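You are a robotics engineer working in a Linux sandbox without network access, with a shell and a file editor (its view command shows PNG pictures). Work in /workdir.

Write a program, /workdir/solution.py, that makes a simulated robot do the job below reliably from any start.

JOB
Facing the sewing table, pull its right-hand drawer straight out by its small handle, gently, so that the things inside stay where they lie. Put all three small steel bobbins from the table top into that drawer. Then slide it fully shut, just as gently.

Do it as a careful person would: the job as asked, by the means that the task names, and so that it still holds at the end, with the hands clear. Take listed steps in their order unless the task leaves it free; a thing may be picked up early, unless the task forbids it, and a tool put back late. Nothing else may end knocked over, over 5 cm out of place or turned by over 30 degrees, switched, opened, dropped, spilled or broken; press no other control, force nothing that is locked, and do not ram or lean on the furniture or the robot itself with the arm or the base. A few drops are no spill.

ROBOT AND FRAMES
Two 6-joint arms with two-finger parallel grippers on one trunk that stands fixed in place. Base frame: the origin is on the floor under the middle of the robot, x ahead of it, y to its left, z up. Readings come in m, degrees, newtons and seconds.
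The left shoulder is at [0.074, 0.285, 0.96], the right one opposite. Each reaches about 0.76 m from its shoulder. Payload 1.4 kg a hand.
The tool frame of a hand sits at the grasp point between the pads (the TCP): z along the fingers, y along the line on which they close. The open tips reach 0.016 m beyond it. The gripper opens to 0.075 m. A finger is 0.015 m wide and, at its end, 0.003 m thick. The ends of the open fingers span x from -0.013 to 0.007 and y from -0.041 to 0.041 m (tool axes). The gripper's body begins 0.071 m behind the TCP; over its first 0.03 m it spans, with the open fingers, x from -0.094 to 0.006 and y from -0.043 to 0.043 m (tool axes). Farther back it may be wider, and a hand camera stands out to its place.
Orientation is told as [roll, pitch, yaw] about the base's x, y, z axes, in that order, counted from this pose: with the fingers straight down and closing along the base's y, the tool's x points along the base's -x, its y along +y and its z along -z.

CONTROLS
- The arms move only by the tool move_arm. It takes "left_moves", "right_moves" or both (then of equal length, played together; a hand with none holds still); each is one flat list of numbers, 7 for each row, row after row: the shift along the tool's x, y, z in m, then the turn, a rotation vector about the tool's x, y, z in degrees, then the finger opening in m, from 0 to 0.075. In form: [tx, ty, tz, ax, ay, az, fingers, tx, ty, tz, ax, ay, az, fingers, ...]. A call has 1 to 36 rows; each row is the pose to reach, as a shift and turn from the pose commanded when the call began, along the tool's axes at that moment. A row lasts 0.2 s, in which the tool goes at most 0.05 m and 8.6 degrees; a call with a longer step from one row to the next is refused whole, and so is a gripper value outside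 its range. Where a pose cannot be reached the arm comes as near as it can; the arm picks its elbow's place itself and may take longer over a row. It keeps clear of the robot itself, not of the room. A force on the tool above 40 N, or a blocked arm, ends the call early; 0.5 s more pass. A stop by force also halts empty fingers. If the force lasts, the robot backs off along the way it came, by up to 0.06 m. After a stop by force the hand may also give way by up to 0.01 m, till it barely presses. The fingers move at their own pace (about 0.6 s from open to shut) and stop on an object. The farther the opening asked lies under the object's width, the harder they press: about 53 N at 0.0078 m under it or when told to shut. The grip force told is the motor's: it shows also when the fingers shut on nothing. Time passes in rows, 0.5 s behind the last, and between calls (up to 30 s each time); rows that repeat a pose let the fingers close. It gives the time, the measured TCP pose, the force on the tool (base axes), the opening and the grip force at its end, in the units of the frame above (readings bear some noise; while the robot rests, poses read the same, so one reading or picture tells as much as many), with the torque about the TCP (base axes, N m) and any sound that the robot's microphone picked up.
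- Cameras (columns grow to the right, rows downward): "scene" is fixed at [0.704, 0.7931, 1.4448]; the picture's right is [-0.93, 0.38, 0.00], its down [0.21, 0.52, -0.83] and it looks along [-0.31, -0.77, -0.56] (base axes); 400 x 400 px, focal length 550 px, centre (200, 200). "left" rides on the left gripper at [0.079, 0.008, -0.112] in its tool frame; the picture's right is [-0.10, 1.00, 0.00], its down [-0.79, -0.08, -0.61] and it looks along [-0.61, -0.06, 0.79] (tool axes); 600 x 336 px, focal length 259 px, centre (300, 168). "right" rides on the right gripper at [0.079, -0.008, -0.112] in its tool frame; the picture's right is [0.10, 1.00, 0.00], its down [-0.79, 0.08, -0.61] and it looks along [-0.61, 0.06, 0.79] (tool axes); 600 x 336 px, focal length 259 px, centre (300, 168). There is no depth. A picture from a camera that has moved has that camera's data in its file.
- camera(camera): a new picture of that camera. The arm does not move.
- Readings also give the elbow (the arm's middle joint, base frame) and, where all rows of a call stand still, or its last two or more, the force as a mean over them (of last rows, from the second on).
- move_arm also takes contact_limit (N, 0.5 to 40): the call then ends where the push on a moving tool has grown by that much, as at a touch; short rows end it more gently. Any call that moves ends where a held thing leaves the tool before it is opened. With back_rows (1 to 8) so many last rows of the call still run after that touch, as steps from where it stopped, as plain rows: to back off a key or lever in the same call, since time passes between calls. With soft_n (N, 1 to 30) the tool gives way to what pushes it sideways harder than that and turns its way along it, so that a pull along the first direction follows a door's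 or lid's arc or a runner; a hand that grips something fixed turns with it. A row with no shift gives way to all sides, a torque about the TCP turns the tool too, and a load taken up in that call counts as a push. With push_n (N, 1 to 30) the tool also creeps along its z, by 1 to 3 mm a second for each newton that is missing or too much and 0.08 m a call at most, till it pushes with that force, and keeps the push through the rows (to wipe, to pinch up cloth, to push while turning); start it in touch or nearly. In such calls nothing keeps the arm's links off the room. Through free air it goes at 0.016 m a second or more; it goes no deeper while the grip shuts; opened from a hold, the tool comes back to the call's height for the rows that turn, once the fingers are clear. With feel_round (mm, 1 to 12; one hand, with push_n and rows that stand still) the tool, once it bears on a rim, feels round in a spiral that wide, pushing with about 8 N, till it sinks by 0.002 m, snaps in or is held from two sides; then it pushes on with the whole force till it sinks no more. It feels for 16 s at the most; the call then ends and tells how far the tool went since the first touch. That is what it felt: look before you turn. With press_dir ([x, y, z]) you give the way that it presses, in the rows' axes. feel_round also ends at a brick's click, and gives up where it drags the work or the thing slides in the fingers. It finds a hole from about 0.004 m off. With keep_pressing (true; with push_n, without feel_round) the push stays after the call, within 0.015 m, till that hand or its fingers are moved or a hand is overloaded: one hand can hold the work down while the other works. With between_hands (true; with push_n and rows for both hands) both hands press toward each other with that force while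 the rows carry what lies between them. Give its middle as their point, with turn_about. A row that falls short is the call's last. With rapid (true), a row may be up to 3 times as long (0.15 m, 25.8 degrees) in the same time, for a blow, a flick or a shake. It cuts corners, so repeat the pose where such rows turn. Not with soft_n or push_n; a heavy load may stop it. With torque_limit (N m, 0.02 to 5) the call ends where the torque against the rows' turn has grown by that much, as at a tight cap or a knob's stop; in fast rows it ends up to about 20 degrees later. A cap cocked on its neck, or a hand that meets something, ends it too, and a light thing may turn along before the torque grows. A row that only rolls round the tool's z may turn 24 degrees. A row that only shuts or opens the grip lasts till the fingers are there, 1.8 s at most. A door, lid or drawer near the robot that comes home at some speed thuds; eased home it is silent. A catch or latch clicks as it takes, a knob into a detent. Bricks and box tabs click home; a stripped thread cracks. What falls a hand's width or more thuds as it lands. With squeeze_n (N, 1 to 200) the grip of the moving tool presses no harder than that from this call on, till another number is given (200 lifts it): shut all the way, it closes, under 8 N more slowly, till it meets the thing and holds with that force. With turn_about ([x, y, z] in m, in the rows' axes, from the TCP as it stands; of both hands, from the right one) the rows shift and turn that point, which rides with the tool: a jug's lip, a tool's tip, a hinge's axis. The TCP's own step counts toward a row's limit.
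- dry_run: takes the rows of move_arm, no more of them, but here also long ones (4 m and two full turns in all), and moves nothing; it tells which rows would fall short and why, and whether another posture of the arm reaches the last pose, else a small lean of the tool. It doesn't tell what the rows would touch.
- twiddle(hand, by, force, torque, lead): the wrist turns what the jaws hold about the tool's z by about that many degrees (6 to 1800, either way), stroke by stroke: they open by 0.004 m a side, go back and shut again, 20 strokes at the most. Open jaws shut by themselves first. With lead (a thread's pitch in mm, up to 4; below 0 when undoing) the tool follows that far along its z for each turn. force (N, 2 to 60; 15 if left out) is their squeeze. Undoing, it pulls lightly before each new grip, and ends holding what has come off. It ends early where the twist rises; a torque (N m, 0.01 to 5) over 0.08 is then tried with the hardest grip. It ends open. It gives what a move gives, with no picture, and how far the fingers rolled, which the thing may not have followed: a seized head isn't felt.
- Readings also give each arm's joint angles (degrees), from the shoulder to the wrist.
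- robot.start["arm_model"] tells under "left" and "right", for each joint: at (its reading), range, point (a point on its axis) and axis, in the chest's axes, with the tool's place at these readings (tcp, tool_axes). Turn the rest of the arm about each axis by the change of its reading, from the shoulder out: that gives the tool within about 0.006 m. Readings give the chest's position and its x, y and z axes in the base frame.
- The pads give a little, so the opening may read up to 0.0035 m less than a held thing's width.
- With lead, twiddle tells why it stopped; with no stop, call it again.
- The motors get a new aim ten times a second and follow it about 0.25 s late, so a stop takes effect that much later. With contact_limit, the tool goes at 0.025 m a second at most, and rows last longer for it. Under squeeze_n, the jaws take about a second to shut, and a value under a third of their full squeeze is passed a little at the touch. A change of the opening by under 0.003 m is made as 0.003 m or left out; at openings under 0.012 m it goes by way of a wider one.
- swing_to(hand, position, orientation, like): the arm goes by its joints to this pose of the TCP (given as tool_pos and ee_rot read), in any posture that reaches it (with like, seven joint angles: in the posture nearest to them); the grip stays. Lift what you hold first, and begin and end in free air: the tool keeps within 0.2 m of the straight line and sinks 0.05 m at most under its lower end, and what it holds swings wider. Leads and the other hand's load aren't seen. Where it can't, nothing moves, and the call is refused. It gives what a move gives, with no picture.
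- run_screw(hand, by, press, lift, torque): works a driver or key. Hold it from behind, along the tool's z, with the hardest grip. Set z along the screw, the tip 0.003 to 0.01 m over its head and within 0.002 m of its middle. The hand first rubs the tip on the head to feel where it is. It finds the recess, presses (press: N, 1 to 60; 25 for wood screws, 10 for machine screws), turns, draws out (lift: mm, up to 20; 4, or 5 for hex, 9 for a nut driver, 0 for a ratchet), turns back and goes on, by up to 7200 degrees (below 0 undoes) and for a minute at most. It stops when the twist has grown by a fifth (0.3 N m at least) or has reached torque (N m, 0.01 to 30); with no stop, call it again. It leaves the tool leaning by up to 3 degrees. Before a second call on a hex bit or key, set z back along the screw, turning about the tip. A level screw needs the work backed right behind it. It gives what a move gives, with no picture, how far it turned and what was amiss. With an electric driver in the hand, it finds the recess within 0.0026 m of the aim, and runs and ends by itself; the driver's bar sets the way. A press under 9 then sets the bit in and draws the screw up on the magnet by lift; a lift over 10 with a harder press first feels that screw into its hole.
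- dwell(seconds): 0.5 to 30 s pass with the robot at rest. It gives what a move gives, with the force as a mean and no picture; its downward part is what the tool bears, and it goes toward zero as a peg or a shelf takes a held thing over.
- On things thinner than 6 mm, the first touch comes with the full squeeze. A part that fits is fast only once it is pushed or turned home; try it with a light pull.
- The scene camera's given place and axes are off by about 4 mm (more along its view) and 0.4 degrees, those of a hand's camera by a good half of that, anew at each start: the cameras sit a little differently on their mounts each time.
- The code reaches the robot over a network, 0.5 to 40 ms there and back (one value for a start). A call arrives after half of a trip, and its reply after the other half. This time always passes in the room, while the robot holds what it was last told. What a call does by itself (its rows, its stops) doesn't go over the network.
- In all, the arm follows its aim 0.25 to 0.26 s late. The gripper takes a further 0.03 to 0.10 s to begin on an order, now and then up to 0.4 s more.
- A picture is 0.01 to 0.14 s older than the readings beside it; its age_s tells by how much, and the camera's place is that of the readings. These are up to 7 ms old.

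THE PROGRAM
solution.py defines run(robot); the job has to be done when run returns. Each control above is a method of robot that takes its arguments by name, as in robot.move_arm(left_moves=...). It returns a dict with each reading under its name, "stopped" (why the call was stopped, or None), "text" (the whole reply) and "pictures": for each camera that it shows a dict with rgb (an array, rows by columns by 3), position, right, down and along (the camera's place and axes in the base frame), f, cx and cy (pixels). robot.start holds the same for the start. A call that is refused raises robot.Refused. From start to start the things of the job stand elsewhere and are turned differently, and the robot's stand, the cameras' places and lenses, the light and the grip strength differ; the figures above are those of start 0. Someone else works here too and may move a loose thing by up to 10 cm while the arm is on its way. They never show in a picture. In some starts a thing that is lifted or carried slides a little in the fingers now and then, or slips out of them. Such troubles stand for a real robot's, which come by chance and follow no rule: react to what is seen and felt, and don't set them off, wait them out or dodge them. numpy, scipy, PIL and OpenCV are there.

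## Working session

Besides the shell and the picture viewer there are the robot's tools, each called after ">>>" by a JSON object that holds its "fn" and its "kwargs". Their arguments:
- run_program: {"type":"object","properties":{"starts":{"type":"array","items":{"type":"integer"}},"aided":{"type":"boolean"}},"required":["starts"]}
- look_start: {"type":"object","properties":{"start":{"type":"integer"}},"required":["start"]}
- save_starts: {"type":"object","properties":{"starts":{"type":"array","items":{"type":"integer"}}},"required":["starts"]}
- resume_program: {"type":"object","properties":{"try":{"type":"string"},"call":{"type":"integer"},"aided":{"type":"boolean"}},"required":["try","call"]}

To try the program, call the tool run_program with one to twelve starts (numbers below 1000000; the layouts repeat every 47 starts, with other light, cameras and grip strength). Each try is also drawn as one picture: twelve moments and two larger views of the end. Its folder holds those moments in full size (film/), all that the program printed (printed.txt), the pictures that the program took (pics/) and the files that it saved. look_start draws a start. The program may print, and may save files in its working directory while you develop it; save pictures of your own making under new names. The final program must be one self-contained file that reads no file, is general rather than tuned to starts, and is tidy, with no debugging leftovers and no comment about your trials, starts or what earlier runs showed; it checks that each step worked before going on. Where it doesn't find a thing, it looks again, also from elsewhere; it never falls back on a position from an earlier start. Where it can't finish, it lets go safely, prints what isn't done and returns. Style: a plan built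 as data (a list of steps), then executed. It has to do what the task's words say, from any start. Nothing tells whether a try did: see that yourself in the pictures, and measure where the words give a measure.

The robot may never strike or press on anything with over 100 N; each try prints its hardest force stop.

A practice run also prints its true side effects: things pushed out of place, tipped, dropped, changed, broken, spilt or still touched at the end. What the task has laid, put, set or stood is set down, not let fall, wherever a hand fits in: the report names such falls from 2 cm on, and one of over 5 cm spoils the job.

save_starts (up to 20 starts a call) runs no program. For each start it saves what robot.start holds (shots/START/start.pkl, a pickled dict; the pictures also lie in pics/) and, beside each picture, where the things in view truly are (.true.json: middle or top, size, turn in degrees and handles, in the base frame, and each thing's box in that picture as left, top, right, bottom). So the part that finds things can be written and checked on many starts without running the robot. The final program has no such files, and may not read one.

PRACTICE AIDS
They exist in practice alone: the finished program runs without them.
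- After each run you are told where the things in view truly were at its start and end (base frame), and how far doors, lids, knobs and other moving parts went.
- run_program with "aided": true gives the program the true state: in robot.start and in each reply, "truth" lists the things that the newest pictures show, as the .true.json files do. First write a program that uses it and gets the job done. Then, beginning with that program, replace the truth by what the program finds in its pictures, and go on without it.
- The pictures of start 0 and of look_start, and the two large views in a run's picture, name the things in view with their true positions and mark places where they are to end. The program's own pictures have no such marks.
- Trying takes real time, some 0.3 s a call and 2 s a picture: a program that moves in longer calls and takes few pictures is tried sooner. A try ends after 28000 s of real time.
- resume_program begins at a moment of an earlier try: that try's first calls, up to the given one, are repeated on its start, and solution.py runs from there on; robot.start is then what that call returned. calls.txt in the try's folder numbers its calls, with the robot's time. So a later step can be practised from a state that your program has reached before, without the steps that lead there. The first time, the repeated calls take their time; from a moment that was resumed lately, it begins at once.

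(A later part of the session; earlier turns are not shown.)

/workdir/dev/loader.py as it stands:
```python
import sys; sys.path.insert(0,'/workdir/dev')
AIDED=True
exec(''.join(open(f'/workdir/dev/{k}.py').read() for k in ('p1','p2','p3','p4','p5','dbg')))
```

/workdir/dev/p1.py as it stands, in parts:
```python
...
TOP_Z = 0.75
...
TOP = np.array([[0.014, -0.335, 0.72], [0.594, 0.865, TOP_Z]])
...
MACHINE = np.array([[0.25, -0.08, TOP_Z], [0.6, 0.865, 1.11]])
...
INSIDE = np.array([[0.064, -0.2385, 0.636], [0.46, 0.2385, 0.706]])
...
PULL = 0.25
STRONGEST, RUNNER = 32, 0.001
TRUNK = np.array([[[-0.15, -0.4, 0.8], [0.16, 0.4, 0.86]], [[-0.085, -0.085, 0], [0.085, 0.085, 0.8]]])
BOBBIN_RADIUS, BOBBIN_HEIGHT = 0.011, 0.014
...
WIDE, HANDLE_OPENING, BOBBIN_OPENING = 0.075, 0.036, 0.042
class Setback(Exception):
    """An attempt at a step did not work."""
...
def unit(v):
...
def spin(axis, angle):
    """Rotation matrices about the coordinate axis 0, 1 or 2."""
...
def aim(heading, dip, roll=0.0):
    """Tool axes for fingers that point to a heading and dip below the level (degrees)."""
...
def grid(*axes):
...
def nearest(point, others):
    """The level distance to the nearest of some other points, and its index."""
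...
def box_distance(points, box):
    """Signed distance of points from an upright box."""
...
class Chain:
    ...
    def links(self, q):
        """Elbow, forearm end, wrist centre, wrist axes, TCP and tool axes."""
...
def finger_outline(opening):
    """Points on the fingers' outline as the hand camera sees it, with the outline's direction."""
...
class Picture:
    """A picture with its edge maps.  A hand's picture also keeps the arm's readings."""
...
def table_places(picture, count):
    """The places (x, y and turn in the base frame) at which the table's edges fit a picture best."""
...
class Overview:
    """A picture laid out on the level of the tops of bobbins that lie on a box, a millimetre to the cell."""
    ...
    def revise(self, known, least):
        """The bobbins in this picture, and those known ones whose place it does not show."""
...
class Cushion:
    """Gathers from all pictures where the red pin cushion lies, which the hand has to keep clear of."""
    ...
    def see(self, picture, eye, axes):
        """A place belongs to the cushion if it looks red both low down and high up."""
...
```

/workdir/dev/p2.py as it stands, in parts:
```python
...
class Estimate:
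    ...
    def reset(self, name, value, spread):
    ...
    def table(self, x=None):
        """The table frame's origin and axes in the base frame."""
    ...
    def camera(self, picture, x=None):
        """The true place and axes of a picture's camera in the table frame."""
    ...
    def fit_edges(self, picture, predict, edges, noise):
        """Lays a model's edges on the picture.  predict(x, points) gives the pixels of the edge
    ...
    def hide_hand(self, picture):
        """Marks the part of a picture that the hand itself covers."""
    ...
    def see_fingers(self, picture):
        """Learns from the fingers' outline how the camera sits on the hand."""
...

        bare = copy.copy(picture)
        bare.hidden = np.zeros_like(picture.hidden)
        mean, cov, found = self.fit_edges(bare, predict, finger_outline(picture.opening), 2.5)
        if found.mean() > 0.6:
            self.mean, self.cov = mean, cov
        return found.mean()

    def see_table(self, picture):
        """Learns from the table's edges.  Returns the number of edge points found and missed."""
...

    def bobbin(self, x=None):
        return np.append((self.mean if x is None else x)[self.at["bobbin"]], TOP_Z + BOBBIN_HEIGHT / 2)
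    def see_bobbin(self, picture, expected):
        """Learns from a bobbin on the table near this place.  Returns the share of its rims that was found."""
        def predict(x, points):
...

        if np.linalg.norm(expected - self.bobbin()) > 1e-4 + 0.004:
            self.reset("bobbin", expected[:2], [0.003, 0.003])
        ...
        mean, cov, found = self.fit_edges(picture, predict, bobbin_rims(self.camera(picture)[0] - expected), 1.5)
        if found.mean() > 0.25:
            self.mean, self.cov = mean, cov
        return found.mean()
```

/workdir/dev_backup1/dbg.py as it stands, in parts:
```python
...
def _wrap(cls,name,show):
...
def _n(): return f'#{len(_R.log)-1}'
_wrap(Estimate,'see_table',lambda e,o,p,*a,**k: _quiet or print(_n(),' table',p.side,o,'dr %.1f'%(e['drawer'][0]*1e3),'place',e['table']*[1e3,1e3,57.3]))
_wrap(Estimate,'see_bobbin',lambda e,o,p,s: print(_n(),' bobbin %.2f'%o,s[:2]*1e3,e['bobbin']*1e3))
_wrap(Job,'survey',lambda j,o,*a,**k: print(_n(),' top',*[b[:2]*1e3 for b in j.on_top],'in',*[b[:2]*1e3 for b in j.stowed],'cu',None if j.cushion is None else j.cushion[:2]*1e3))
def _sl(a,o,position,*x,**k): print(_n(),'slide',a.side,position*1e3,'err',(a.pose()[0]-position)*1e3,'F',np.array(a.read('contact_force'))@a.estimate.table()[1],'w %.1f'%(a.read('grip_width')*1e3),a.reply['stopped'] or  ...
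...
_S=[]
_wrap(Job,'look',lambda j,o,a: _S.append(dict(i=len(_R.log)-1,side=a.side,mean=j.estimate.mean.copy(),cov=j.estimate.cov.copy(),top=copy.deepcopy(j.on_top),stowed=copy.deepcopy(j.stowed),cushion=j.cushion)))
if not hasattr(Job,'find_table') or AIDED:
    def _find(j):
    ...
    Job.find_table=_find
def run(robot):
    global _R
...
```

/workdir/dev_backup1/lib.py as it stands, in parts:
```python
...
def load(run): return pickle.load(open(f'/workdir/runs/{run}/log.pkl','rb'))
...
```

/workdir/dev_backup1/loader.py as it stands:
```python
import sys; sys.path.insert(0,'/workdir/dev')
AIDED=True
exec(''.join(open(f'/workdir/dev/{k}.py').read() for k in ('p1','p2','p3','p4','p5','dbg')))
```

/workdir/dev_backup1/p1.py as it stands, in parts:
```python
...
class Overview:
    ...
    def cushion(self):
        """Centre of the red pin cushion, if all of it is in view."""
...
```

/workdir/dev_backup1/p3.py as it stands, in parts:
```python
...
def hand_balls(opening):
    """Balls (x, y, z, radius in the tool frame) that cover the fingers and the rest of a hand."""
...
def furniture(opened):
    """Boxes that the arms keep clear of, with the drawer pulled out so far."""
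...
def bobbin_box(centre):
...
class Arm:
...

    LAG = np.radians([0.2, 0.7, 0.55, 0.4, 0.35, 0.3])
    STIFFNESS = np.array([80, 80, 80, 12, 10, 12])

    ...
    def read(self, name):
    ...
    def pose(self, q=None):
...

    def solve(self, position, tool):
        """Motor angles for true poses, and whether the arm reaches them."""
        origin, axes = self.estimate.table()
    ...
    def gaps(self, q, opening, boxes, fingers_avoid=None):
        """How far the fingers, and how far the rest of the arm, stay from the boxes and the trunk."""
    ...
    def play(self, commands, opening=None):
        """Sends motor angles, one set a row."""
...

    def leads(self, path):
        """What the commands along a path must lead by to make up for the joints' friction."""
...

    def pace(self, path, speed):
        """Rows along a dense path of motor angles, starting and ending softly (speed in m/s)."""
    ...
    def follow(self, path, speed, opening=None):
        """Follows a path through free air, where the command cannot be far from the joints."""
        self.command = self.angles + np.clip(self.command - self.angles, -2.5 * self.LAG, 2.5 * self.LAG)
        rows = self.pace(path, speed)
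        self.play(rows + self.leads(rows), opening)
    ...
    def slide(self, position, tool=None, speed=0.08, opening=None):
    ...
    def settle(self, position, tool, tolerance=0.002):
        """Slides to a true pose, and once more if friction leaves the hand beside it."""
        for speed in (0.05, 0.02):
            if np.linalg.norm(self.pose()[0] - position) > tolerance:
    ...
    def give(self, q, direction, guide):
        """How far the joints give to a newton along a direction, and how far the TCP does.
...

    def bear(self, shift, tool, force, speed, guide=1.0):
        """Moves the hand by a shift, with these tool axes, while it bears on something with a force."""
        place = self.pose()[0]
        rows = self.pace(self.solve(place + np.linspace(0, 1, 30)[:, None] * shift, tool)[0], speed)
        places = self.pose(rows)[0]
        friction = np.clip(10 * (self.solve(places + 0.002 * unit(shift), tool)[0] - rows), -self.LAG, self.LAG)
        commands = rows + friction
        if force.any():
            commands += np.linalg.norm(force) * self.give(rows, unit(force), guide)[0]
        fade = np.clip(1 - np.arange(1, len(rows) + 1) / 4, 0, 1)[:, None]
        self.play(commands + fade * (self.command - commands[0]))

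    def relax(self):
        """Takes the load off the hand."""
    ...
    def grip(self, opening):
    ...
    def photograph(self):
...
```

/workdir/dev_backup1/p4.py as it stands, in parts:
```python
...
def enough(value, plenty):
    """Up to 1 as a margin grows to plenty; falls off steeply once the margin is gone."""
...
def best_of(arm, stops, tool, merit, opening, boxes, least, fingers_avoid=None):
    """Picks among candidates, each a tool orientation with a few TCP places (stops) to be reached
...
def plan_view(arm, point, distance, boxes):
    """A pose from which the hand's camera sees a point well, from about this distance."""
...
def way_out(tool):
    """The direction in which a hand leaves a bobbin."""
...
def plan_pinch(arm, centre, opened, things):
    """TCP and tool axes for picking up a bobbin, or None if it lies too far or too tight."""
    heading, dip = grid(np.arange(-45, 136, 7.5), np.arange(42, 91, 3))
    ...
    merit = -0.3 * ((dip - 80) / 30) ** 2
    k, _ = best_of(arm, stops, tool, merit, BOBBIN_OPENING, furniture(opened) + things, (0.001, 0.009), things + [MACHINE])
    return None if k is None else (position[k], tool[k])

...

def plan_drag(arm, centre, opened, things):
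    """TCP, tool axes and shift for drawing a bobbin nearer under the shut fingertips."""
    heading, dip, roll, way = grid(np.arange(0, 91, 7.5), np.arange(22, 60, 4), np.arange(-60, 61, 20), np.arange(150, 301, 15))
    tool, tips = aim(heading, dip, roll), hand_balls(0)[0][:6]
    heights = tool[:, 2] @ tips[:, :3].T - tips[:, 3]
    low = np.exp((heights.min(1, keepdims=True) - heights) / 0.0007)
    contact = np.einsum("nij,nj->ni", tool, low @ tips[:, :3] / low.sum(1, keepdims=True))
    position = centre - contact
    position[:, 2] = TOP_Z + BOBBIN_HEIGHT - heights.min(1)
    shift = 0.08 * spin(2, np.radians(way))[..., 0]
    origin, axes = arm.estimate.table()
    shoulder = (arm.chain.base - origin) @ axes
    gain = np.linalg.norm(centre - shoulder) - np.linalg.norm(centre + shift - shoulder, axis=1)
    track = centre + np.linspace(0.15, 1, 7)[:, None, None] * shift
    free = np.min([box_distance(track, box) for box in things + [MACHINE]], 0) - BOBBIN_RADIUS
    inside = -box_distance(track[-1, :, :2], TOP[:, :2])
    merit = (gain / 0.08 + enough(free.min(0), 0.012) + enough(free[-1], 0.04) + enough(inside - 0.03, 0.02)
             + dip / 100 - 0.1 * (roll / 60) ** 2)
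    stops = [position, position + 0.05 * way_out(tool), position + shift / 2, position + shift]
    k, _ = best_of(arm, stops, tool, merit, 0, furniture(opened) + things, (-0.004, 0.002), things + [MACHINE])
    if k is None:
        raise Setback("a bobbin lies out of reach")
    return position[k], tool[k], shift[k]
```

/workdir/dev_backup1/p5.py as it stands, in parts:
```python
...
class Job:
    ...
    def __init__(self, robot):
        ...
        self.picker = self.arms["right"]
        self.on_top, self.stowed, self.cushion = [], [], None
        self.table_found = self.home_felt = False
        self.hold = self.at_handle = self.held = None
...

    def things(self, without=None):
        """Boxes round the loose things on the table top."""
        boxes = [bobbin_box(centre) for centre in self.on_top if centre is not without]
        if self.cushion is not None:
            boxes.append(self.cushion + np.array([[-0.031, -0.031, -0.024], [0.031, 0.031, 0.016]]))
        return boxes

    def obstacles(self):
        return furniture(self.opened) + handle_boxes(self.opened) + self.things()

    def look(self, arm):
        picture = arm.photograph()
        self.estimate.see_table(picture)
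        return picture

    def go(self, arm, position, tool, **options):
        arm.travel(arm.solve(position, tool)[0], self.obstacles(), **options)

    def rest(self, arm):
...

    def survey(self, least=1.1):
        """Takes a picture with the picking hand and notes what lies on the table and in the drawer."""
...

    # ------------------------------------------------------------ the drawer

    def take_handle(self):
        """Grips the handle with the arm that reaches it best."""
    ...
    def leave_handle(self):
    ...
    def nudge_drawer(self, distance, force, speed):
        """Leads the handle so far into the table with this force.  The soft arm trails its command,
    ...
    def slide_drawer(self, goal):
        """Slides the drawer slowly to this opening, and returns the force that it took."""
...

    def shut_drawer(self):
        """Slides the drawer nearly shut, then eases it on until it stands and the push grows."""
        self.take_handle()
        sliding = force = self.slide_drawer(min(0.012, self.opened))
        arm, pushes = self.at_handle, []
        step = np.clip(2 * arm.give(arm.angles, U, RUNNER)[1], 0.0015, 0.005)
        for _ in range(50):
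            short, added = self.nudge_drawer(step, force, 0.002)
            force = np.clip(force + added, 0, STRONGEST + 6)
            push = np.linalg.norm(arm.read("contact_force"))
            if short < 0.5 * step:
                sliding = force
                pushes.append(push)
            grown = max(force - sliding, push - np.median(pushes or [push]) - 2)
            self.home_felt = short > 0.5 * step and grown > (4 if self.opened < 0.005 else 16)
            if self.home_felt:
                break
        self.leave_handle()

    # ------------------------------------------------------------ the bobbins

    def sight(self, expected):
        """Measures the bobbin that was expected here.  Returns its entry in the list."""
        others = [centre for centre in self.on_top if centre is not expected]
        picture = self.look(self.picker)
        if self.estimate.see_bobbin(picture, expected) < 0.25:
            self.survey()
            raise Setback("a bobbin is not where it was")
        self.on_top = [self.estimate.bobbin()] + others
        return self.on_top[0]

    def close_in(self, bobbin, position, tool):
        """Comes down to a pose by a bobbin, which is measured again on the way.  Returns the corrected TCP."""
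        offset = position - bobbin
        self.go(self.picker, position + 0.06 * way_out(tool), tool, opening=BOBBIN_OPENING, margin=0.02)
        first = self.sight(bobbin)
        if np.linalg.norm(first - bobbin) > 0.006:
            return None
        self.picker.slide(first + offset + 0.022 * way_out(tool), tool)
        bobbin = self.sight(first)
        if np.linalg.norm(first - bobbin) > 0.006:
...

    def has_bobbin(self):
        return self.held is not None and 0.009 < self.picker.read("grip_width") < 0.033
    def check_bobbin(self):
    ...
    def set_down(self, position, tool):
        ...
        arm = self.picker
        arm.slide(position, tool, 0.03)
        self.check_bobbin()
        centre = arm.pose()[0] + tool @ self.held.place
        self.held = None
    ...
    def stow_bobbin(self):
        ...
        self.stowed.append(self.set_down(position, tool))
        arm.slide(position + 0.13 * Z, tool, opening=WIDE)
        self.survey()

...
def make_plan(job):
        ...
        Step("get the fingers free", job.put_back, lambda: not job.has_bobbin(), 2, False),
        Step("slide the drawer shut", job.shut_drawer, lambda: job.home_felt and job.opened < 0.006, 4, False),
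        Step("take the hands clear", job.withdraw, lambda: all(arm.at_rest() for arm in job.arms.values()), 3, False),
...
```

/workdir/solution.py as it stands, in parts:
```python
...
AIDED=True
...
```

```bash
cd /workdir/dev && python - <<'E'
s=open('p3.py').read()
s=s.replace('''    LAG = np.radians([0.2, 0.7, 0.55, 0.4, 0.35, 0.3])
''','')
i,j=s.index('    def leads(self, path):'),s.index('    def pace(self')
s=s[:i]+'''    def lag(self, q):
        """How far friction lets the joints trail their commands; the shoulder's grows with the arm's reach."""
        reach = np.linalg.norm((self.chain.links(q)[2] - self.chain.base)[..., :2], axis=-1, keepdims=True)
        return np.radians([0.24, 0.15, 0.35, 0.33, 0.3, 0.3] + reach * [0, 1.45, 0, 0, 0, 0])

    def leads(self, path):
        """What the commands along a path must lead by to make up for the joints' friction.
        A joint that trails by more than expected keeps that lead for a while."""
        lead, leads = self.command - self.angles, []
        for step, lag in zip(np.diff([self.angles, *path], axis=0), self.lag(path)):
            fading = 0.04 * np.abs(step)
            lead = np.clip(lead + 8 * step, np.minimum(-lag, lead + fading), np.maximum(lag, lead - fading))
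            leads.append(lead)
        return np.array(leads)

'''+s[j:]
s=s.replace('''        self.command = self.angles + np.clip(self.command - self.angles, -2.5 * self.LAG, 2.5 * self.LAG)
''','''        most = 2 * self.lag(self.angles) + 0.005
        self.command = self.angles + np.clip(self.command - self.angles, -most, most)
''')
s=s.replace('''        """Slides to a true pose, and once more if friction leaves the hand beside it."""
        for speed in (0.05, 0.02):''','''        """Slides to a true pose, and again while friction leaves the hand beside it."""
        for speed in (0.05, 0.02, 0.02, 0.02):''')
i,j=s.index('    def bear(self'),s.index('    def relax(self')
s=s[:i]+'''    def bear(self, shift, tool, force, speed, guide=1.0):
        """Moves the hand by a shift, with these tool axes, while it bears on something with a force."""
        share = np.linspace(0, 1, 60)[:, None]
        places = self.pose()[0] + share * shift
        path = self.solve(places, tool)[0]
        lag = self.lag(path)
        commands = path + np.clip(10 * (self.solve(places + 0.002 * unit(shift), tool)[0] - path), -lag, lag)
        if force.any():
            commands += np.linalg.norm(force) * self.give(path, unit(force), guide)[0]
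        fade = np.clip(1 - share * max(1, np.linalg.norm(shift) / 0.01), 0, 1)
        self.play(self.pace(commands + fade * (self.command - commands[0]), speed))

'''+s[j:]
open('p3.py','w').write(s)

s=open('p4.py').read()
s=s.replace('''    """TCP and tool axes for picking up a bobbin, or None if it lies too far or too tight."""''','''    """The score, TCP and tool axes for picking up a bobbin, or None if it lies too far or too tight."""''')
s=s.replace('''    k, _ = best_of(arm, stops, tool, merit, BOBBIN_OPENING, furniture(opened) + things, (0.001, 0.009), things + [MACHINE])
    return None if k is None else (position[k], tool[k])''','''    k, score = best_of(arm, stops, tool, merit, BOBBIN_OPENING, furniture(opened) + things, (0.001, 0.009), things + [MACHINE])
    return None if k is None else (score, position[k], tool[k])''')
i=s.index('def plan_drag')
s=s[:i]+'''def plan_drag(arm, centre, opened, things):
    """TCP, tool axes and shift for drawing a bobbin, under the shut fingertips, to where it can be gripped."""
    heading, dip, roll = grid(np.arange(0, 91, 5), np.arange(22, 70, 3), np.arange(-80, 81, 20))
    tool, tips = aim(heading, dip, roll), hand_balls(0)[0][:6]
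    heights = tool[:, 2] @ tips[:, :3].T - tips[:, 3]
    low = np.exp((heights.min(1, keepdims=True) - heights) / 0.0007)
    contact = np.einsum("nij,nj->ni", tool, low @ tips[:, :3] / low.sum(1, keepdims=True))
    position = centre + 0.007 * spin(2, np.radians(heading))[..., 0] - contact
    position[:, 2] = TOP_Z + BOBBIN_HEIGHT - heights.min(1)

    plans = []
    for way, length in zip(*grid(np.arange(150, 301, 15), [0.045, 0.075, 0.11])):
        shift = length * spin(2, np.radians(way))[:, 0]
        track = centre + np.linspace(0.15, 1, 9)[:, None] * shift
        free = min(box_distance(track, box).min() for box in things + [MACHINE]) - BOBBIN_RADIUS
        if free < 0.002 or box_distance(track[-1, :2], TOP[:, :2]) > -0.035:
            continue
        stops = [position, position + 0.05 * way_out(tool), position + shift / 2, position + shift]
        merit = dip / 100 - 0.1 * (roll / 60) ** 2 - 0.4 * np.cos(np.radians(way - heading))
        k, score = best_of(arm, stops, tool, merit, 0, furniture(opened) + things, (-0.004, 0.003), things + [MACHINE])
        if k is not None:
            pinch = plan_pinch(arm, centre + shift, opened, things)
            gain = arm.distance(centre) - arm.distance(centre + shift)
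            score += enough(free, 0.015) + (pinch[0] - 2 * length if pinch else 10 * gain)
            plans.append((score, position[k], tool[k], shift))
    if not plans:
        raise Setback("a bobbin lies out of reach")
    return max(plans, key=lambda plan: plan[0])[1:]
'''
open('p4.py','w').write(s)
s=open('p3.py').read()
s=s.replace('''    def solve(self, position, tool):
        """Motor angles for true''','''    def distance(self, point):
        """How far a point lies from the shoulder."""
        origin, axes = self.estimate.table()
        return np.linalg.norm(origin + axes @ point - self.chain.base)

    def solve(self, position, tool):
        """Motor angles for true''')
open('p3.py','w').write(s)
E
cat > t_plan.py <<'E'
from lib import *
import time
np.set_printoptions(precision=0,suppress=True,linewidth=150)
d=pickle.load(open('../shots/0/start.pkl','rb')); L=pickle.load(open('layouts.pkl','rb')); job=Job(types.SimpleNamespace(start=d)); arm=job.picker
CU=np.array([[0.251,-0.268,0.75],[0.313,-0.206,0.79]]); OP=PULL
def hd(t): return f'h{np.degrees(np.arctan2(t[1,2],t[0,2])):.0f} d{np.degrees(np.arcsin(-t[2,2])):.0f}'
def g(p,t,op,bx,fa): return ' g%.0f/%.0f'%tuple(1e3*np.array(arm.gaps(arm.solve(p,t)[0],op,bx,fa)))
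for s in map(int,sys.argv[1:]):
    H,B=L[s]; t0=time.time(); job.estimate.reset('table',[H[0],H[1],-np.pi/4],[.01,.01,.01])
    B=sorted([np.r_[b,0.757] for b in B],key=arm.distance); out=[]
    for i,b in enumerate(B):
        th=[CU]+[bobbin_box(o) for o in B[i+1:]]; P=plan_pinch(arm,b,OP,th)
        while P is None:
            p,t,sh=plan_drag(arm,b,OP,th); out.append(f'DRAG {b[:2]*1e3} {hd(t)} roll{np.degrees(np.arctan2(t[2,1],-t[2,0])):.0f} {sh[:2]*1e3} sp{arm.chain.solve(*arm.chain.pose(arm.solve(p,t)[0]))[1]*1e3:.0f}'+g(p,t,0,furniture(OP)+th,th+[MACHINE])); b=b+sh; P=plan_pinch(arm,b,OP,th)
        sc,p,t=P; out.append(f'{hd(t)} s{sc:.1f}'+g(p,t,BOBBIN_OPENING,furniture(OP)+th,th+[MACHINE])+' |')
    print(s,*out,f'{time.time()-t0:.1f}s')
E
python t_plan.py 1 10 23 25 30 34 40 13 14 16 17 20 29 31
```

```text
1 h22 d51 s3.7 g15/42 | h52 d51 s3.7 g61/42 | DRAG [ 269. -184.] h50 d31 roll-60 [-110.    0.] sp17 g2/24 h60 d48 s3.7 g65/35 | 1.2s
10 h45 d81 s4.0 g71/71 | h7 d66 s3.9 g15/66 | DRAG [ 303. -152.] h30 d34 roll-40 [-106.  -28.] sp17 g29/20 h45 d63 s3.9 g27/61 | 1.4s
23 h45 d78 s4.0 g32/54 | h22 d57 s3.4 g8/32 | DRAG [ 322. -150.] h30 d31 roll-80 [-106.  -28.] sp16 g23/13 h45 d57 s3.8 g15/50 | 2.8s
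25 h60 d72 s4.0 g41/88 | h68 d54 s3.8 g139/50 | DRAG [ 278. -112.] h30 d34 roll40 [-78. -78.] sp23 g25/18 h45 d63 s3.9 g22/59 | 1.9s
30 h38 d60 s3.8 g14/65 | h53 d54 s3.8 g35/50 | DRAG [ 264. -109.] h40 d37 roll40 [-78. -78.] sp20 g21/18 h53 d63 s3.9 g34/63 | 1.6s
34 h53 d81 s4.0 g97/69 | DRAG [ 279. -176.] h20 d43 roll0 [-75.   0.] sp16 g11/32 h45 d60 s3.9 g24/57 | DRAG [ 322. -108.] h55 d31 roll-80 [-95. -55.] sp13 g15/12 h45 d54 s3.8 g15/44 | 2.0s
40 h53 d81 s4.0 g125/89 | h52 d48 s3.7 g49/35 | DRAG [ 335. -164.] h40 d31 roll-40 [-110.    0.] sp17 g11/4 h45 d54 s3.8 g15/45 | 2.4s
13 h45 d63 s3.9 g45/72 | h45 d48 s3.7 g35/35 | h53 d42 s3.3 g109/19 | 0.0s
14 h38 d81 s4.0 g119/55 | h53 d72 s4.0 g99/86 | h15 d42 s3.0 g12/19 | 0.1s
16 h68 d72 s4.0 g99/88 | h60 d42 s3.3 g80/19 | h38 d42 s3.2 g12/19 | 0.0s
17 h22 d78 s4.0 g56/22 | h45 d78 s4.0 g111/69 | h53 d42 s3.0 g88/19 | 0.1s
20 h30 d81 s4.0 g75/31 | h45 d75 s4.0 g83/88 | h30 d42 s2.5 g3/19 | 0.1s
29 h53 d81 s4.0 g98/70 | h53 d60 s3.9 g84/65 | h45 d42 s3.1 g14/19 | 0.1s
31 h30 d78 s4.0 g29/51 | h30 d69 s4.0 g45/72 | h45 d42 s3.3 g31/19 | 0.1s
```

```bash
cd /workdir/dev && python - <<'E'
s=open('p2.py').read()
s=s.replace('''    def bobbin(self, x=None):''','''    def locate_table(self, pictures):
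        """Tries each picture's best guesses at the table's place on all pictures, and adopts the
        one that fits best.  Returns False if none fits well."""
        def trial(place, spread, first):
            guess = copy.deepcopy(self)
            guess.reset("table", place, [spread, spread, 2 * spread])
            order = sorted(pictures, key=lambda picture: (picture is not first, picture.side != first.side))
            found, missed = np.sum([guess.see_table(picture) for picture in order], 0)
            return found - missed / 2, found > max(200, 1.5 * missed), guess

        trials = [trial(place, 0.04 if first.side else 0.01, first) for first in pictures[-5:] for place in table_places(first, 2)]
        trials.append(trial(max(trials, key=lambda t: t[0])[2]["table"], 0.01, pictures[-1]))
        _, fits, best = max(trials, key=lambda t: t[0])
        if fits:
            self.mean, self.cov, self.last = best.mean, best.cov, best.last
        return fits

    def bobbin(self, x=None):''')
s=s.replace('1e-4 + 0.004','0.004')
open('p2.py','w').write(s)

s=open('p5.py').read()
s=s.replace('''        self.on_top, self.stowed, self.cushion = [], [], None
''','''        self.outlooks, self.on_top, self.stowed, self.cushion = [], [], [], Cushion()
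''')
i,j=s.index('    def things(self'),s.index('    def obstacles(self')
s=s[:i]+'''    def things(self, without=None):
        """Boxes round the loose things on the table top."""
        return self.cushion.boxes + [bobbin_box(centre) for centre in self.on_top if centre is not without]

'''+s[j:]
i,j=s.index('    def look(self, arm)'),s.index('    def go(self')
s=s[:i]+'''    def look(self, arm):
        picture = arm.photograph()
        self.estimate.see_table(picture)
        self.cushion.see(picture, *self.estimate.camera(picture))
        return picture

'''+s[j:]
i,j=s.index('    def survey(self'),s.index('    # ------------------------------------------------------------ the drawer')
s=s[:i]+'''    def find_table(self):
        """Looks out with both hands and the scene camera; each further time from other places."""
        again = len(self.outlooks) // 5
        for side, arm in self.arms.items():
            for x, y, z, heading, dip in self.LOOKOUTS[side]:
                arm.home = arm.chain.solve(np.array([x, y, z + 0.02 * again]), aim(heading - 12 * again, dip + 4 * again))[0]
                arm.follow(np.linspace(arm.angles, arm.home, 20), 0.18, WIDE)
                self.outlooks.append(arm.photograph())
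                self.estimate.see_fingers(self.outlooks[-1])
        self.outlooks.append(Picture(self.robot.camera(camera="scene")["pictures"]["scene"]))
        self.table_found = self.estimate.locate_table(self.outlooks)

    def take_stock(self, picture, least):
        """Notes which bobbins a picture shows on the table and in the drawer."""
        eye, axes = self.estimate.camera(picture)
        top = Overview(picture, eye, axes, np.array([TOP[0], [0.5, 0.2, TOP_Z]]), [MACHINE] + self.cushion.boxes)
        floor = np.array([INSIDE[0] - self.opened * U, [0.1, INSIDE[1, 1], INSIDE[0, 2]]])
        drawer = Overview(picture, eye, axes, floor, furniture(self.opened))
        self.on_top, self.stowed = top.revise(self.on_top, least), drawer.revise(self.stowed, least)

    def view(self, point, distance, least=Overview.SURE):
        """Looks at a point with the picking hand."""
        pose = plan_view(self.picker, np.array(point), distance, self.obstacles())
        if pose:
            self.go(self.picker, *pose, opening=WIDE)
            self.take_stock(self.look(self.picker), least)

    def find_bobbins(self):
        """Looks round until all three are accounted for; the second round takes any that stands on edge."""
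        for least in (Overview.SURE, Overview.LIKELY):
            for u, v, distance in self.SEARCH:
                if len(self.on_top) + len(self.stowed) >= 3 and self.on_top:
                    return
                self.view((u, v, TOP_Z), distance, least)
            if self.on_top:
                return
            for v in (-0.14, 0.08):
                self.view((-0.06, v, INSIDE[0, 2]), 0.35, least)
            if len(self.stowed) >= 3:
                return

'''+s[j:]
i,j=s.index('    def shut_drawer(self'),s.index('    def has_bobbin(self')
s=s[:i]+'''    def shut_drawer(self):
        """Slides the drawer nearly shut, then eases it on, 2 N at a time, until it stands and the push grows."""
        self.take_handle()
        sliding = force = self.slide_drawer(min(0.012, self.opened))
        pushes = []
        for _ in range(60):
            gained = 2 + self.nudge_drawer(1e-5, force + 2, 0.003)[1]
            force = np.clip(force + gained, 0, STRONGEST + 6)
            push = np.linalg.norm(self.at_handle.read("contact_force"))
            if gained < 1:
                sliding = force
                pushes.append(push)
            grown = max(force - sliding, push - np.median(pushes or [push]) - 2)
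            self.home_felt = gained >= 1 and (grown > (4.5 if self.opened < 0.005 else 16) or push > 33)
            if self.home_felt:
                break
        self.leave_handle()

    # ------------------------------------------------------------ the bobbins

    def sight(self, expected):
        """Measures the bobbin that was expected here.  Returns its entry in the list, or None if it is not there."""
        picture = self.look(self.picker)
        if self.estimate.see_bobbin(picture, expected):
            self.on_top = [self.estimate.bobbin()] + [centre for centre in self.on_top if centre is not expected]
        else:
            self.take_stock(picture, Overview.SURE)
        distance, k = nearest(expected, self.on_top)
        if self.on_top and self.on_top[k] is expected:
            del self.on_top[k]
        elif distance < 0.007:
            return self.on_top[k]
        return None

    def close_in(self, bobbin, position, tool, opening):
        """Comes down to a pose by a bobbin, which is measured twice on the way.
        Returns its entry in the list, or None if it lies elsewhere."""
        offset = position - bobbin
        self.picker.grip(opening)
        self.go(self.picker, position + 0.06 * way_out(tool), tool, margin=0.02)
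        bobbin = self.sight(bobbin)
        if bobbin is None:
            return None
        self.picker.slide(bobbin + offset + 0.022 * way_out(tool), tool)
        return self.sight(bobbin)

    def draw_nearer(self, bobbin):
        """Draws a bobbin that cannot be gripped where it lies toward the arm, under the shut fingertips."""
        arm = self.picker
        position, tool, shift = plan_drag(arm, bobbin, self.opened, self.things(bobbin))
        offset = position - bobbin
        bobbin = self.close_in(bobbin, position, tool, 0)
        if bobbin is None:
            return
        arm.settle(bobbin + offset + 0.005 * Z, tool)
        arm.bear(-0.005 * Z, tool, -DRAG_PRESS * Z, 0.02)
        arm.bear(shift, tool, -DRAG_PRESS * Z, 0.03)
        arm.relax()
        arm.slide(arm.pose()[0] + 0.05 * way_out(tool), speed=0.05)
        self.view(bobbin + shift / 2, 0.3)

    def pick(self):
        """Lifts the nearest bobbin."""
        arm = self.picker
        self.rest(self.arms["left"])
        for _ in range(5):
            self.find_bobbins()
            if not self.on_top:
                return
            bobbin = min(self.on_top, key=arm.distance)
            pinch = plan_pinch(arm, bobbin, self.opened, self.things(bobbin))
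            if pinch is None:
                self.draw_nearer(bobbin)
                continue
            _, position, tool = pinch
            offset = position - bobbin
            bobbin = self.close_in(bobbin, position, tool, BOBBIN_OPENING)
            if bobbin is not None:
                break
        else:
            raise Setback("the hand does not get to a bobbin")
        arm.settle(bobbin + offset, tool)
        arm.grip(0)
        position, tool = arm.pose()
        self.held = Held((bobbin - position) @ tool * [1, 0, 1], position, tool)
        self.check_bobbin()
        self.on_top = [centre for centre in self.on_top if centre is not bobbin]
        arm.slide(position + 0.026 * Z, speed=0.05)
        self.check_bobbin()

'''+s[j:]
s=s.replace('''        arm.slide(position, tool, 0.03)
        self.check_bobbin()''','''        arm.slide(position, tool, 0.03)
        arm.settle(position, tool, 0.004)
        self.check_bobbin()''')
s=s.replace('''        arm.slide(position + 0.13 * Z, tool, opening=WIDE)
        self.survey()''','''        arm.slide(position + 0.13 * Z, tool)
        self.view(self.stowed[-1], 0.3)''')
s=s.replace('''            self.survey()

    def put_back''','''            self.take_stock(self.look(arm), Overview.SURE)

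    def put_back''')
s=s.replace('job.opened < 0.006, 4','job.opened < 0.004, 4')
open('p5.py','w').write(s)

s=open('p2.py').read()
s=s.replace('''Returns the share of its rims that was found."""''','''Returns whether its rims were found."""''')
s=s.replace('''        if found.mean() > 0.25:
            self.mean, self.cov = mean, cov
        return found.mean()''','''        if found.mean() > 0.3:
            self.mean, self.cov = mean, cov
        return found.mean() > 0.3''')
s=s.replace('''        bare = copy.copy(picture)
        bare.hidden = np.zeros_like(picture.hidden)
        mean, cov, found = self.fit_edges(bare, predict, finger_outline(picture.opening), 2.5)
        if found.mean() > 0.6:
            self.mean, self.cov = mean, cov
        return found.mean()''','''        mean, cov, found = self.fit_edges(picture, predict, finger_outline(picture.opening), 2.5)
        if found.mean() > 0.6:
            self.mean, self.cov = mean, cov
        self.hide_hand(picture)''')
open('p2.py','w').write(s)
s=open('p1.py').read()
s=s.replace('STRONGEST, RUNNER = 32, 0.001','STRONGEST, RUNNER = 32, 0.001\nDRAG_PRESS = 3')
open('p1.py','w').write(s)

s=open('dbg.py').read()
s=s.replace("_wrap(Estimate,'see_table',lambda e,o,p,*a,**k: _quiet or print(","_wrap(Estimate,'see_table',lambda e,o,p,*a,**k: len(_R.log)<12 or print(")
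s=s.replace("_wrap(Job,'survey',","_wrap(Job,'take_stock',").replace("None if j.cushion is None else j.cushion[:2]*1e3","*[b.mean(0)[:2]*1e3 for b in j.cushion.boxes]")
s=s.replace("cushion=j.cushion)","cushion=copy.deepcopy(j.cushion.boxes))")
i,j=s.index("if not hasattr(Job,'find_table')"),s.index('def run(robot)')
s=s[:i]+'''_wrap(Job,'find_table',lambda j,o: print(_n(),'found',j.table_found,j.estimate['table']*[1e3,1e3,57.3]))
def _tb(j,*a):
    if 'truth' in j.robot.start:
        H=[np.array(t['handles'][0]) for t in j.robot.start['truth'] if t['name']=='sewing table right drawer'][0]
        o=[o for n,k,o in _R.log if n=='camera'][-1]; print(_n(),'  true',*[((np.array(t['centre'])-H*[1,1,0])@spin(2,-np.pi/4))*1e3 for t in o['truth'] if t['name']=='bobbin'])
_wrap(Job,'take_stock',_tb); _wrap(Job,'sight',_tb)
if MODE=='drag':
    def make_plan(job):
        def far():
            job.rest(job.arms['left']); job.find_bobbins()
            for _ in range(3):
                b=max(job.on_top,key=job.picker.distance); job.on_top=[c for c in job.on_top]
                if plan_pinch(job.picker,b,0,job.things(b)): print('pinchable now',b*1e3); return
                print('drag',b*1e3); job.draw_nearer(b)
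        n=[0]
        def once(): n[0]+=1; return n[0]>1
        return [Step("find the sewing table", job.find_table, lambda: job.table_found, 3, True),Step('drag',far,once,1,False)]
'''+s[j:]
open('dbg.py','w').write(s)
s=open('loader.py').read().replace('AIDED=True',"MODE=''")
open('loader.py','w').write(s)
E
grep -n "survey\|look_out\|LAG" p*.py; cp loader.py ../solution.py; python -c "import lib"
```

```text
(no output)
```

```bash
cd /workdir && sed "s/MODE=''/MODE='drag'/" dev/loader.py > solution.py && cat solution.py
```

```text
import sys; sys.path.insert(0,'/workdir/dev')
MODE='drag'
exec(''.join(open(f'/workdir/dev/{k}.py').read() for k in ('p1','p2','p3','p4','p5','dbg')))
```

>>> {"fn": "run_program", "kwargs": {"starts": [128,87,70], "aided": true}}

```text
start 128: the program ran to its end; ended at 126 s after 50 calls; force stops 0; side effects: none; picture: runs/017_start128/film.png
truly, at the start (base frame, m): sewing table right drawer middle [0.787, -0.14, 0.651], slid to 0.0 (shut 0.0, open 0.34); bobbin middle [0.713, -0.315, 0.757], turned 1.0 degrees; bobbin middle [0.791, -0.297, 0.757], turned 93.0 degrees; bobbin middle [0.54, -0.232, 0.757], turned -21.0 degrees; rough stone middle [0.364, -0.441, 0.865], turned 116.0 degrees; rough stone middle [0.31, -0.495, 0.863], turned 160.0 degrees; rough stone middle [0.406, -0.486, 0.864], turned -103.0 degrees; stone tray middle [0.332, -0.516, 0.862], turned -135.0 degrees; rough stone middle [0.353, -0.538, 0.864], turned 169.0 degrees; rough stone middle [0.3, -0.591, 0.863], turned -176.0 degrees
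truly, at the end (base frame, m): sewing table right drawer middle [0.787, -0.14, 0.651], slid to 0.0 (shut 0.0, open 0.34); bobbin middle [0.659, -0.29, 0.757], turned -12.0 degrees; bobbin middle [0.705, -0.254, 0.757], turned 91.0 degrees; bobbin middle [0.54, -0.232, 0.757], turned -21.0 degrees; pin cushion middle [0.672, -0.361, 0.77]; rough stone middle [0.406, -0.486, 0.864], turned -103.0 degrees; sewing machine power switch middle [0.817, -0.23, 0.844], slid to -0.0 (shut 0.0, open 0.012); rough stone middle [0.364, -0.441, 0.865], turned 116.0 degrees; sewing machine hand wheel middle [0.831, -0.314, 0.98], turned to -0.0 degrees (shut 0.0, open 360.0); sewing machine stitch dial middle [0.829, -0.207, 0.96], turned to 0.0 degrees (shut 0.0, open 180.0); stone tumbler power switch middle [0.488, -0.608, 0.887], slid to -0.0 (shut 0.0, open 0.012); rough stone middle [0.353, -0.538, 0.864], turned 169.0 degrees; stone tray middle [0.332, -0.516, 0.862], turned -135.0 degrees; rough stone middle [0.31, -0.495, 0.863], turned 160.0 degrees; green patch middle [0.778, -0.046, 0.751], its own corners [[0.782, 0.061, 0.751], [0.675, -0.04, 0.751], [0.773, -0.15, 0.751], [0.881, -0.048, 0.751]], 100% lying open; rough stone middle [0.3, -0.591, 0.863], turned -176.0 degrees
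truly, parts that move: sewing table right drawer slides from 0 (shut) to 340 (open) mm: 0 at the start, 0 to 0 on the way, 0 at the end; stone tumbler power switch slides from 0 (shut) to 12 (open) mm: -0 at the start, -0 to -0 on the way, -0 at the end; stone tumbler lid turns from 0 (shut) to 95 (open) degrees: -0 at the start, -0 to -0 on the way, -0 at the end; sewing machine stitch dial turns from 0 (shut) to 180 (open) degrees: 0 at the start, 0 to 0 on the way, 0 at the end; sewing machine hand wheel turns from 0 (shut) to 360 (open) degrees: -0 at the start, -0 to -0 on the way, -0 at the end; sewing machine power switch slides from 0 (shut) to 12 (open) mm: -0 at the start, -0 to -0 on the way, -0 at the end; sewing machine needle bar slides from 0 (shut) to 12 (open) mm: 0.2 at the start, 0.2 to 0.2 on the way, 0.2 at the end; sewing machine run switch slides from 0 (shut) to 12 (open) mm: -0 at the start, -0 to -0 on the way, -0 at the end
drag [ 317. -108.  757.]
drag [ 317. -110.  757.]
drag [ 277. -174.  757.]
All steps are done.

start 87: the program ran to its end; ended at 75 s after 26 calls; force stops 0; side effects: none; picture: runs/017_start87/film.png
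truly, at the start (base frame, m): sewing table right drawer middle [0.787, -0.211, 0.651], slid to 0.0 (shut 0.0, open 0.34); bobbin middle [0.761, -0.417, 0.757], turned 41.0 degrees; bobbin middle [0.709, -0.23, 0.757], turned 32.0 degrees; bobbin middle [0.532, -0.267, 0.757], turned -152.0 degrees; rough stone middle [0.364, -0.512, 0.865], turned 116.0 degrees; rough stone middle [0.406, -0.557, 0.864], turned -103.0 degrees; stone tray middle [0.332, -0.587, 0.862], turned -135.0 degrees; rough stone middle [0.353, -0.608, 0.864], turned 169.0 degrees
truly, at the end (base frame, m): sewing table right drawer middle [0.787, -0.211, 0.651], slid to 0.0 (shut 0.0, open 0.34); bobbin middle [0.69, -0.35, 0.757], turned 43.0 degrees; bobbin middle [0.709, -0.23, 0.757], turned 32.0 degrees; bobbin middle [0.532, -0.267, 0.757], turned -152.0 degrees; pin cushion middle [0.672, -0.431, 0.77]; sewing machine power switch middle [0.817, -0.301, 0.844], slid to -0.0 (shut 0.0, open 0.012); sewing machine hand wheel middle [0.831, -0.385, 0.98], turned to -0.0 degrees (shut 0.0, open 360.0); sewing machine stitch dial middle [0.829, -0.278, 0.96], turned to 0.0 degrees (shut 0.0, open 180.0); rough stone middle [0.406, -0.557, 0.864], turned -103.0 degrees; rough stone middle [0.364, -0.512, 0.865], turned 116.0 degrees; stone tumbler power switch middle [0.488, -0.679, 0.887], slid to -0.0 (shut 0.0, open 0.012); green patch middle [0.778, -0.117, 0.751], its own corners [[0.782, -0.01, 0.751], [0.675, -0.111, 0.751], [0.773, -0.22, 0.751], [0.881, -0.119, 0.751]], 100% lying open; rough stone middle [0.353, -0.608, 0.864], turned 169.0 degrees; stone tray middle [0.332, -0.587, 0.862], turned -135.0 degrees; rough stone middle [0.31, -0.566, 0.863], turned 160.0 degrees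; sewing machine middle [0.99, -0.219, 0.922], turned -135.0 degrees
truly, parts that move: sewing table right drawer slides from 0 (shut) to 340 (open) mm: 0 at the start, 0 to 0 on the way, 0 at the end; stone tumbler power switch slides from 0 (shut) to 12 (open) mm: -0 at the start, -0 to -0 on the way, -0 at the end; sewing machine stitch dial turns from 0 (shut) to 180 (open) degrees: 0 at the start, 0 to 0 on the way, 0 at the end; sewing machine power switch slides from 0 (shut) to 12 (open) mm: -0 at the start, -0 to -0 on the way, -0 at the end; sewing machine hand wheel turns from 0 (shut) to 360 (open) degrees: -0 at the start, -0 to -0 on the way, -0 at the end
drag [ 333. -162.  757.]
pinchable now [165. -69. 757.]
All steps are done.

start 70: the program ran to its end; ended at 71 s after 23 calls; force stops 0; side effects: none; picture: runs/017_start70/film.png
truly, at the start (base frame, m): sewing table right drawer middle [0.787, -0.14, 0.651], slid to 0.0 (shut 0.0, open 0.34); bobbin middle [0.584, -0.304, 0.757], turned 14.0 degrees; bobbin middle [0.762, -0.327, 0.757], turned -48.0 degrees; bobbin middle [0.607, -0.391, 0.757], turned -93.0 degrees; rough stone middle [0.364, -0.441, 0.865], turned 116.0 degrees; rough stone middle [0.31, -0.495, 0.863], turned 160.0 degrees; rough stone middle [0.406, -0.486, 0.864], turned -103.0 degrees; stone tray middle [0.332, -0.516, 0.862], turned -135.0 degrees; rough stone middle [0.353, -0.538, 0.864], turned 169.0 degrees; rough stone middle [0.258, -0.548, 0.863], turned 64.0 degrees; rough stone middle [0.3, -0.591, 0.863], turned -176.0 degrees; stone tumbler power switch middle [0.488, -0.608, 0.887], slid to -0.0 (shut 0.0, open 0.012); pot saucer middle [0.148, -0.643, 0.862], turned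 135.0 degrees; pin cushion middle [0.672, -0.361, 0.77]
truly, at the end (base frame, m): sewing table right drawer middle [0.787, -0.14, 0.651], slid to 0.0 (shut 0.0, open 0.34); bobbin middle [0.584, -0.304, 0.757], turned 14.0 degrees; bobbin middle [0.676, -0.279, 0.757], turned -71.0 degrees; bobbin middle [0.607, -0.391, 0.757], turned -93.0 degrees; pin cushion middle [0.672, -0.361, 0.77]; sewing machine power switch middle [0.817, -0.23, 0.844], slid to -0.0 (shut 0.0, open 0.012); sewing machine hand wheel middle [0.831, -0.314, 0.98], turned to -0.0 degrees (shut 0.0, open 360.0); sewing machine stitch dial middle [0.829, -0.207, 0.96], turned to 0.0 degrees (shut 0.0, open 180.0); rough stone middle [0.406, -0.486, 0.864], turned -103.0 degrees; rough stone middle [0.364, -0.441, 0.865], turned 116.0 degrees; green patch middle [0.778, -0.046, 0.751], its own corners [[0.782, 0.061, 0.751], [0.675, -0.04, 0.751], [0.773, -0.15, 0.751], [0.881, -0.048, 0.751]], 100% lying open; stone tumbler power switch middle [0.488, -0.608, 0.887], slid to -0.0 (shut 0.0, open 0.012); rough stone middle [0.353, -0.538, 0.864], turned 169.0 degrees; stone tray middle [0.332, -0.516, 0.862], turned -135.0 degrees; rough stone middle [0.31, -0.495, 0.863], turned 160.0 degrees; sewing machine middle [0.99, -0.148, 0.922], turned -135.0 degrees
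truly, parts that move: sewing table right drawer slides from 0 (shut) to 340 (open) mm: 0 at the start, 0 to 0 on the way, 0 at the end; stone tumbler power switch slides from 0 (shut) to 12 (open) mm: -0 at the start, -0 to -0 on the way, -0 at the end; sewing machine stitch dial turns from 0 (shut) to 180 (open) degrees: 0 at the start, 0 to 0 on the way, 0 at the end; sewing machine power switch slides from 0 (shut) to 12 (open) mm: -0 at the start, -0 to -0 on the way, -0 at the end; sewing machine hand wheel turns from 0 (shut) to 360 (open) degrees: -0 at the start, -0 to -0 on the way, -0 at the end; sewing machine needle bar slides from 0 (shut) to 12 (open) mm: 0.2 at the start, 0.2 to 0.2 on the way, 0.2 at the end
drag [ 316. -149.  757.]
pinchable now [ 224. -176.  757.]
All steps are done.
```

```bash
cd /workdir/runs && for r in 017_start128 017_start87; do echo == $r; cat $r/trace.txt | sed 's/  */ /g' | grep -v "grip\|table" | sed 's/F \[[^]]*\] w.*//' | cut -c1-150; done; grep found 017_start70/trace.txt
```

```text
== 017_start128
#9 found True [628.8 -0.7 -45.8]
#10 slide right [ 90.8 -290.4 950.1] err [0.9 1.3 1.4] 
#11 top [ 96. -239.] [ 275. -175.] [ 317. -108.] in cu [ 278. -230.]
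#11 true [ 279.3 -176.1 757. ] [ 321.7 -108.2 757. ] [ 98.3 -239.7 757. ]
drag [ 317. -108. 757.]
#13 slide right [ 293.3 -131.3 826.8] err [-1.3 -1.3 -3.5] 
#14 bobbin 1.00 [ 317. -108.] [ 317.7 -109.5]
#14 true [ 279.3 -176.1 757. ] [ 321.7 -108.2 757. ] [ 98.3 -239.7 757. ]
#15 slide right [ 306. -118.4 793.7] err [ 0.3 -1.5 -1.9] 
#16 bobbin 1.00 [ 317.7 -109.5] [ 319.2 -109.5]
#16 true [ 279.3 -176.1 757. ] [ 321.7 -108.2 757. ] [ 98.3 -239.7 757. ]
#17 slide right [ 314.5 -110.2 779.5] err [-1.2 -1.1 -3.7] 
#18 slide right [ 314.5 -110.2 779.5] err [ 1.9 -1.2 0.7] 
#19 slide right [ 314.5 -110.2 779.5] err [-1.2 0.7 -0.6] 
#20 bear [-0. -0. -5.] f [-0. -0. -3.] at [ 312.7 -110. 769.5] F [-2.4 -4.3 5.7] rot [-0.2 0.2 0.1]
#21 bear [-106.3 -28.5 0. ] f [-0. -0. -3.] at [ 205.3 -147.2 756.5] F [ 3.8 4.2 -1.4] rot [-1.4 1.2 -0.6]
#23 slide right [ 190.6 -166.7 800.5] err [ 0.3 -0.8 -2.5] 
#24 slide right [ 191.5 -217.4 879.2] err [ 0.2 -0.2 -2. ] 
#25 top [ 276. -176.] [ 317. -110.] [ 96. -239.] in cu [ 276. -240.]
#25 true [ 279.3 -176.1 757. ] [ 319.6 -108.9 757. ] [ 98.3 -239.7 757. ]
drag [ 317. -110. 757.]
#27 slide right [ 289.5 -125.7 829.1] err [-0.3 0.3 -0.8] 
#28 bobbin 1.00 [ 317. -110.] [ 319. -108.6]
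#28 true [ 279.3 -176.1 757. ] [ 319.6 -108.9 757. ] [ 98.3 -239.7 757. ]
#29 slide right [ 308.4 -116.3 796. ] err [ 1.2 -1.6 -3.3] 
#30 bobbin 1.00 [ 319. -108.6] [ 319.8 -108. ]
#30 true [ 279.3 -176.1 757. ] [ 319.6 -108.9 757. ] [ 98.3 -239.7 757. ]
#31 slide right [ 319.1 -111.2 781.9] err [-1.1 -0.6 -2.4] 
#32 slide right [ 319.1 -111.2 781.9] err [ 0.6 -0. -0.9] 
#33 bear [-0. -0. -5.] f [-0. -0. -3.] at [ 320.1 -110.4 773.3] F [-3.2 -1.5 5.5] rot [ 0.4 -0.3 -0. ]
#34 bear [-106.3 -28.5 0. ] f [-0. -0. -3.] at [ 217.5 -142.5 770.7] F [4.4 2.8 1.3] rot [-0.4 -0.3 -0.9]
#36 slide right [ 195.8 -153. 815.4] err [-0.7 -0.2 -2.4] 
#37 slide right [ 191.8 -215.8 879.3] err [-0.5 -0.5 -1.2] 
#38 top [ 228. -138.] [ 277. -174.] [ 96. -239.] in cu [ 274. -240.]
#38 true [ 279.3 -176.1 757. ] [ 230.5 -138.6 757. ] [ 98.3 -239.7 757. ]
drag [ 277. -174. 757.]
#40 slide right [ 261.6 -184.8 835.5] err [-1.2 -1. -2.1] 
#41 bobbin 1.00 [ 277. -174.] [ 279.6 -177.3]
#41 true [ 279.3 -176.1 757. ] [ 230.5 -138.6 757. ] [ 98.3 -239.7 757. ]
#42 slide right [ 275.1 -180.4 799.9] err [4.1 3. 5.2] 
#43 bobbin 1.00 [ 279.6 -177.3] [ 280.3 -177.2]
#43 true [ 279.3 -176.1 757. ] [ 230.5 -138.6 757. ] [ 98.3 -239.7 757. ]
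#44 slide right [ 282.1 -175.9 784.3] err [1.3 0.1 0.8] 
#45 bear [-0. -0. -5.] f [-0. -0. -3.] at [ 283.5 -176.1 774.2] F [-2.2 -3. 3.8] rot [-0.3 0.1 -0.1]
#46 bear [-72.4 -19.4 0. ] f [-0. -0. -3.] at [ 213.6 -196.3 773. ] F [ 5.8 3.5 -0.6] rot [-0.2 -0. -0.3]
#48 slide right [ 200.9 -206.3 821.6] err [2.4 1.4 1.9] 
#49 slide right [ 182.5 -264.6 896.5] err [ 0.9 -0. -0.5] 
#50 top [ 222. -196.] [ 228. -138.] [ 280.3 -177.2] [ 96. -239.] in cu [ 276. -238.]
#50 true [ 223.4 -196.6 757. ] [ 230.5 -138.6 757. ] [ 98.3 -239.7 757. ]
All steps are done.
== 017_start87
#9 found True [640.6 -65.9 -44.9]
#10 slide right [ 75.9 -277.5 948.2] err [-0.1 -1.4 -1.1] 
#11 top [ 66. -216.] [166. -65.] [ 333. -162.] in cu [ 278. -236.]
#11 true [ 335.2 -164. 757. ] [166.2 -68.6 757. ] [ 67.2 -219.9 757. ]
drag [ 333. -162. 757.]
#13 slide right [ 304.5 -177.3 828.1] err [ 1. -2.1 -0.3] 
#14 bobbin 1.00 [ 333. -162.] [ 333.2 -163.1]
#14 true [ 335.2 -164. 757. ] [166.2 -68.6 757. ] [ 67.2 -219.9 757. ]
#15 slide right [ 320. -167.7 795.1] err [ 0.3 -3.1 -0.4] 
#16 bobbin 1.00 [ 333.2 -163.1] [ 333.3 -163.3]
#16 true [ 335.2 -164. 757. ] [166.2 -68.6 757. ] [ 67.2 -219.9 757. ]
#17 slide right [ 329. -161.7 780.9] err [-1.2 2.7 -1. ] 
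#18 slide right [ 329. -161.7 780.9] err [ 0.2 -2.5 -2.7] 
#19 slide right [ 329. -161.7 780.9] err [-0.2 1.7 1.3] 
#20 slide right [ 329. -161.7 780.9] err [ 0.3 -2.6 -1.7] 
#21 bear [-0. -0. -5.] f [-0. -0. -3.] at [ 329.4 -163.9 773. ] F [-4.9 -4. 4.1] rot [-0.2 -0.1 -0.2]
#22 bear [-110. 0. 0.] f [-0. -0. -3.] at [ 221.5 -164.9 772.2] F [ 4.3 3.5 -0.8] rot [-0.2 -0.1 -0.1]
#24 slide right [ 202.1 -180.2 815.7] err [-0.4 1.3 0.8] 
#25 slide right [ 204.3 -229.7 894.7] err [ 1.8 -2.1 -0.2] 
#26 top [ 235. -166.] [165. -69.] [ 66. -216.] in cu [ 280. -236.]
#26 true [ 237.6 -166.9 757. ] [166.2 -68.6 757. ] [ 67.2 -219.9 757. ]
pinchable now [165. -69. 757.]
All steps are done.
#9 found True [640.2   3.4 -45.2]
```

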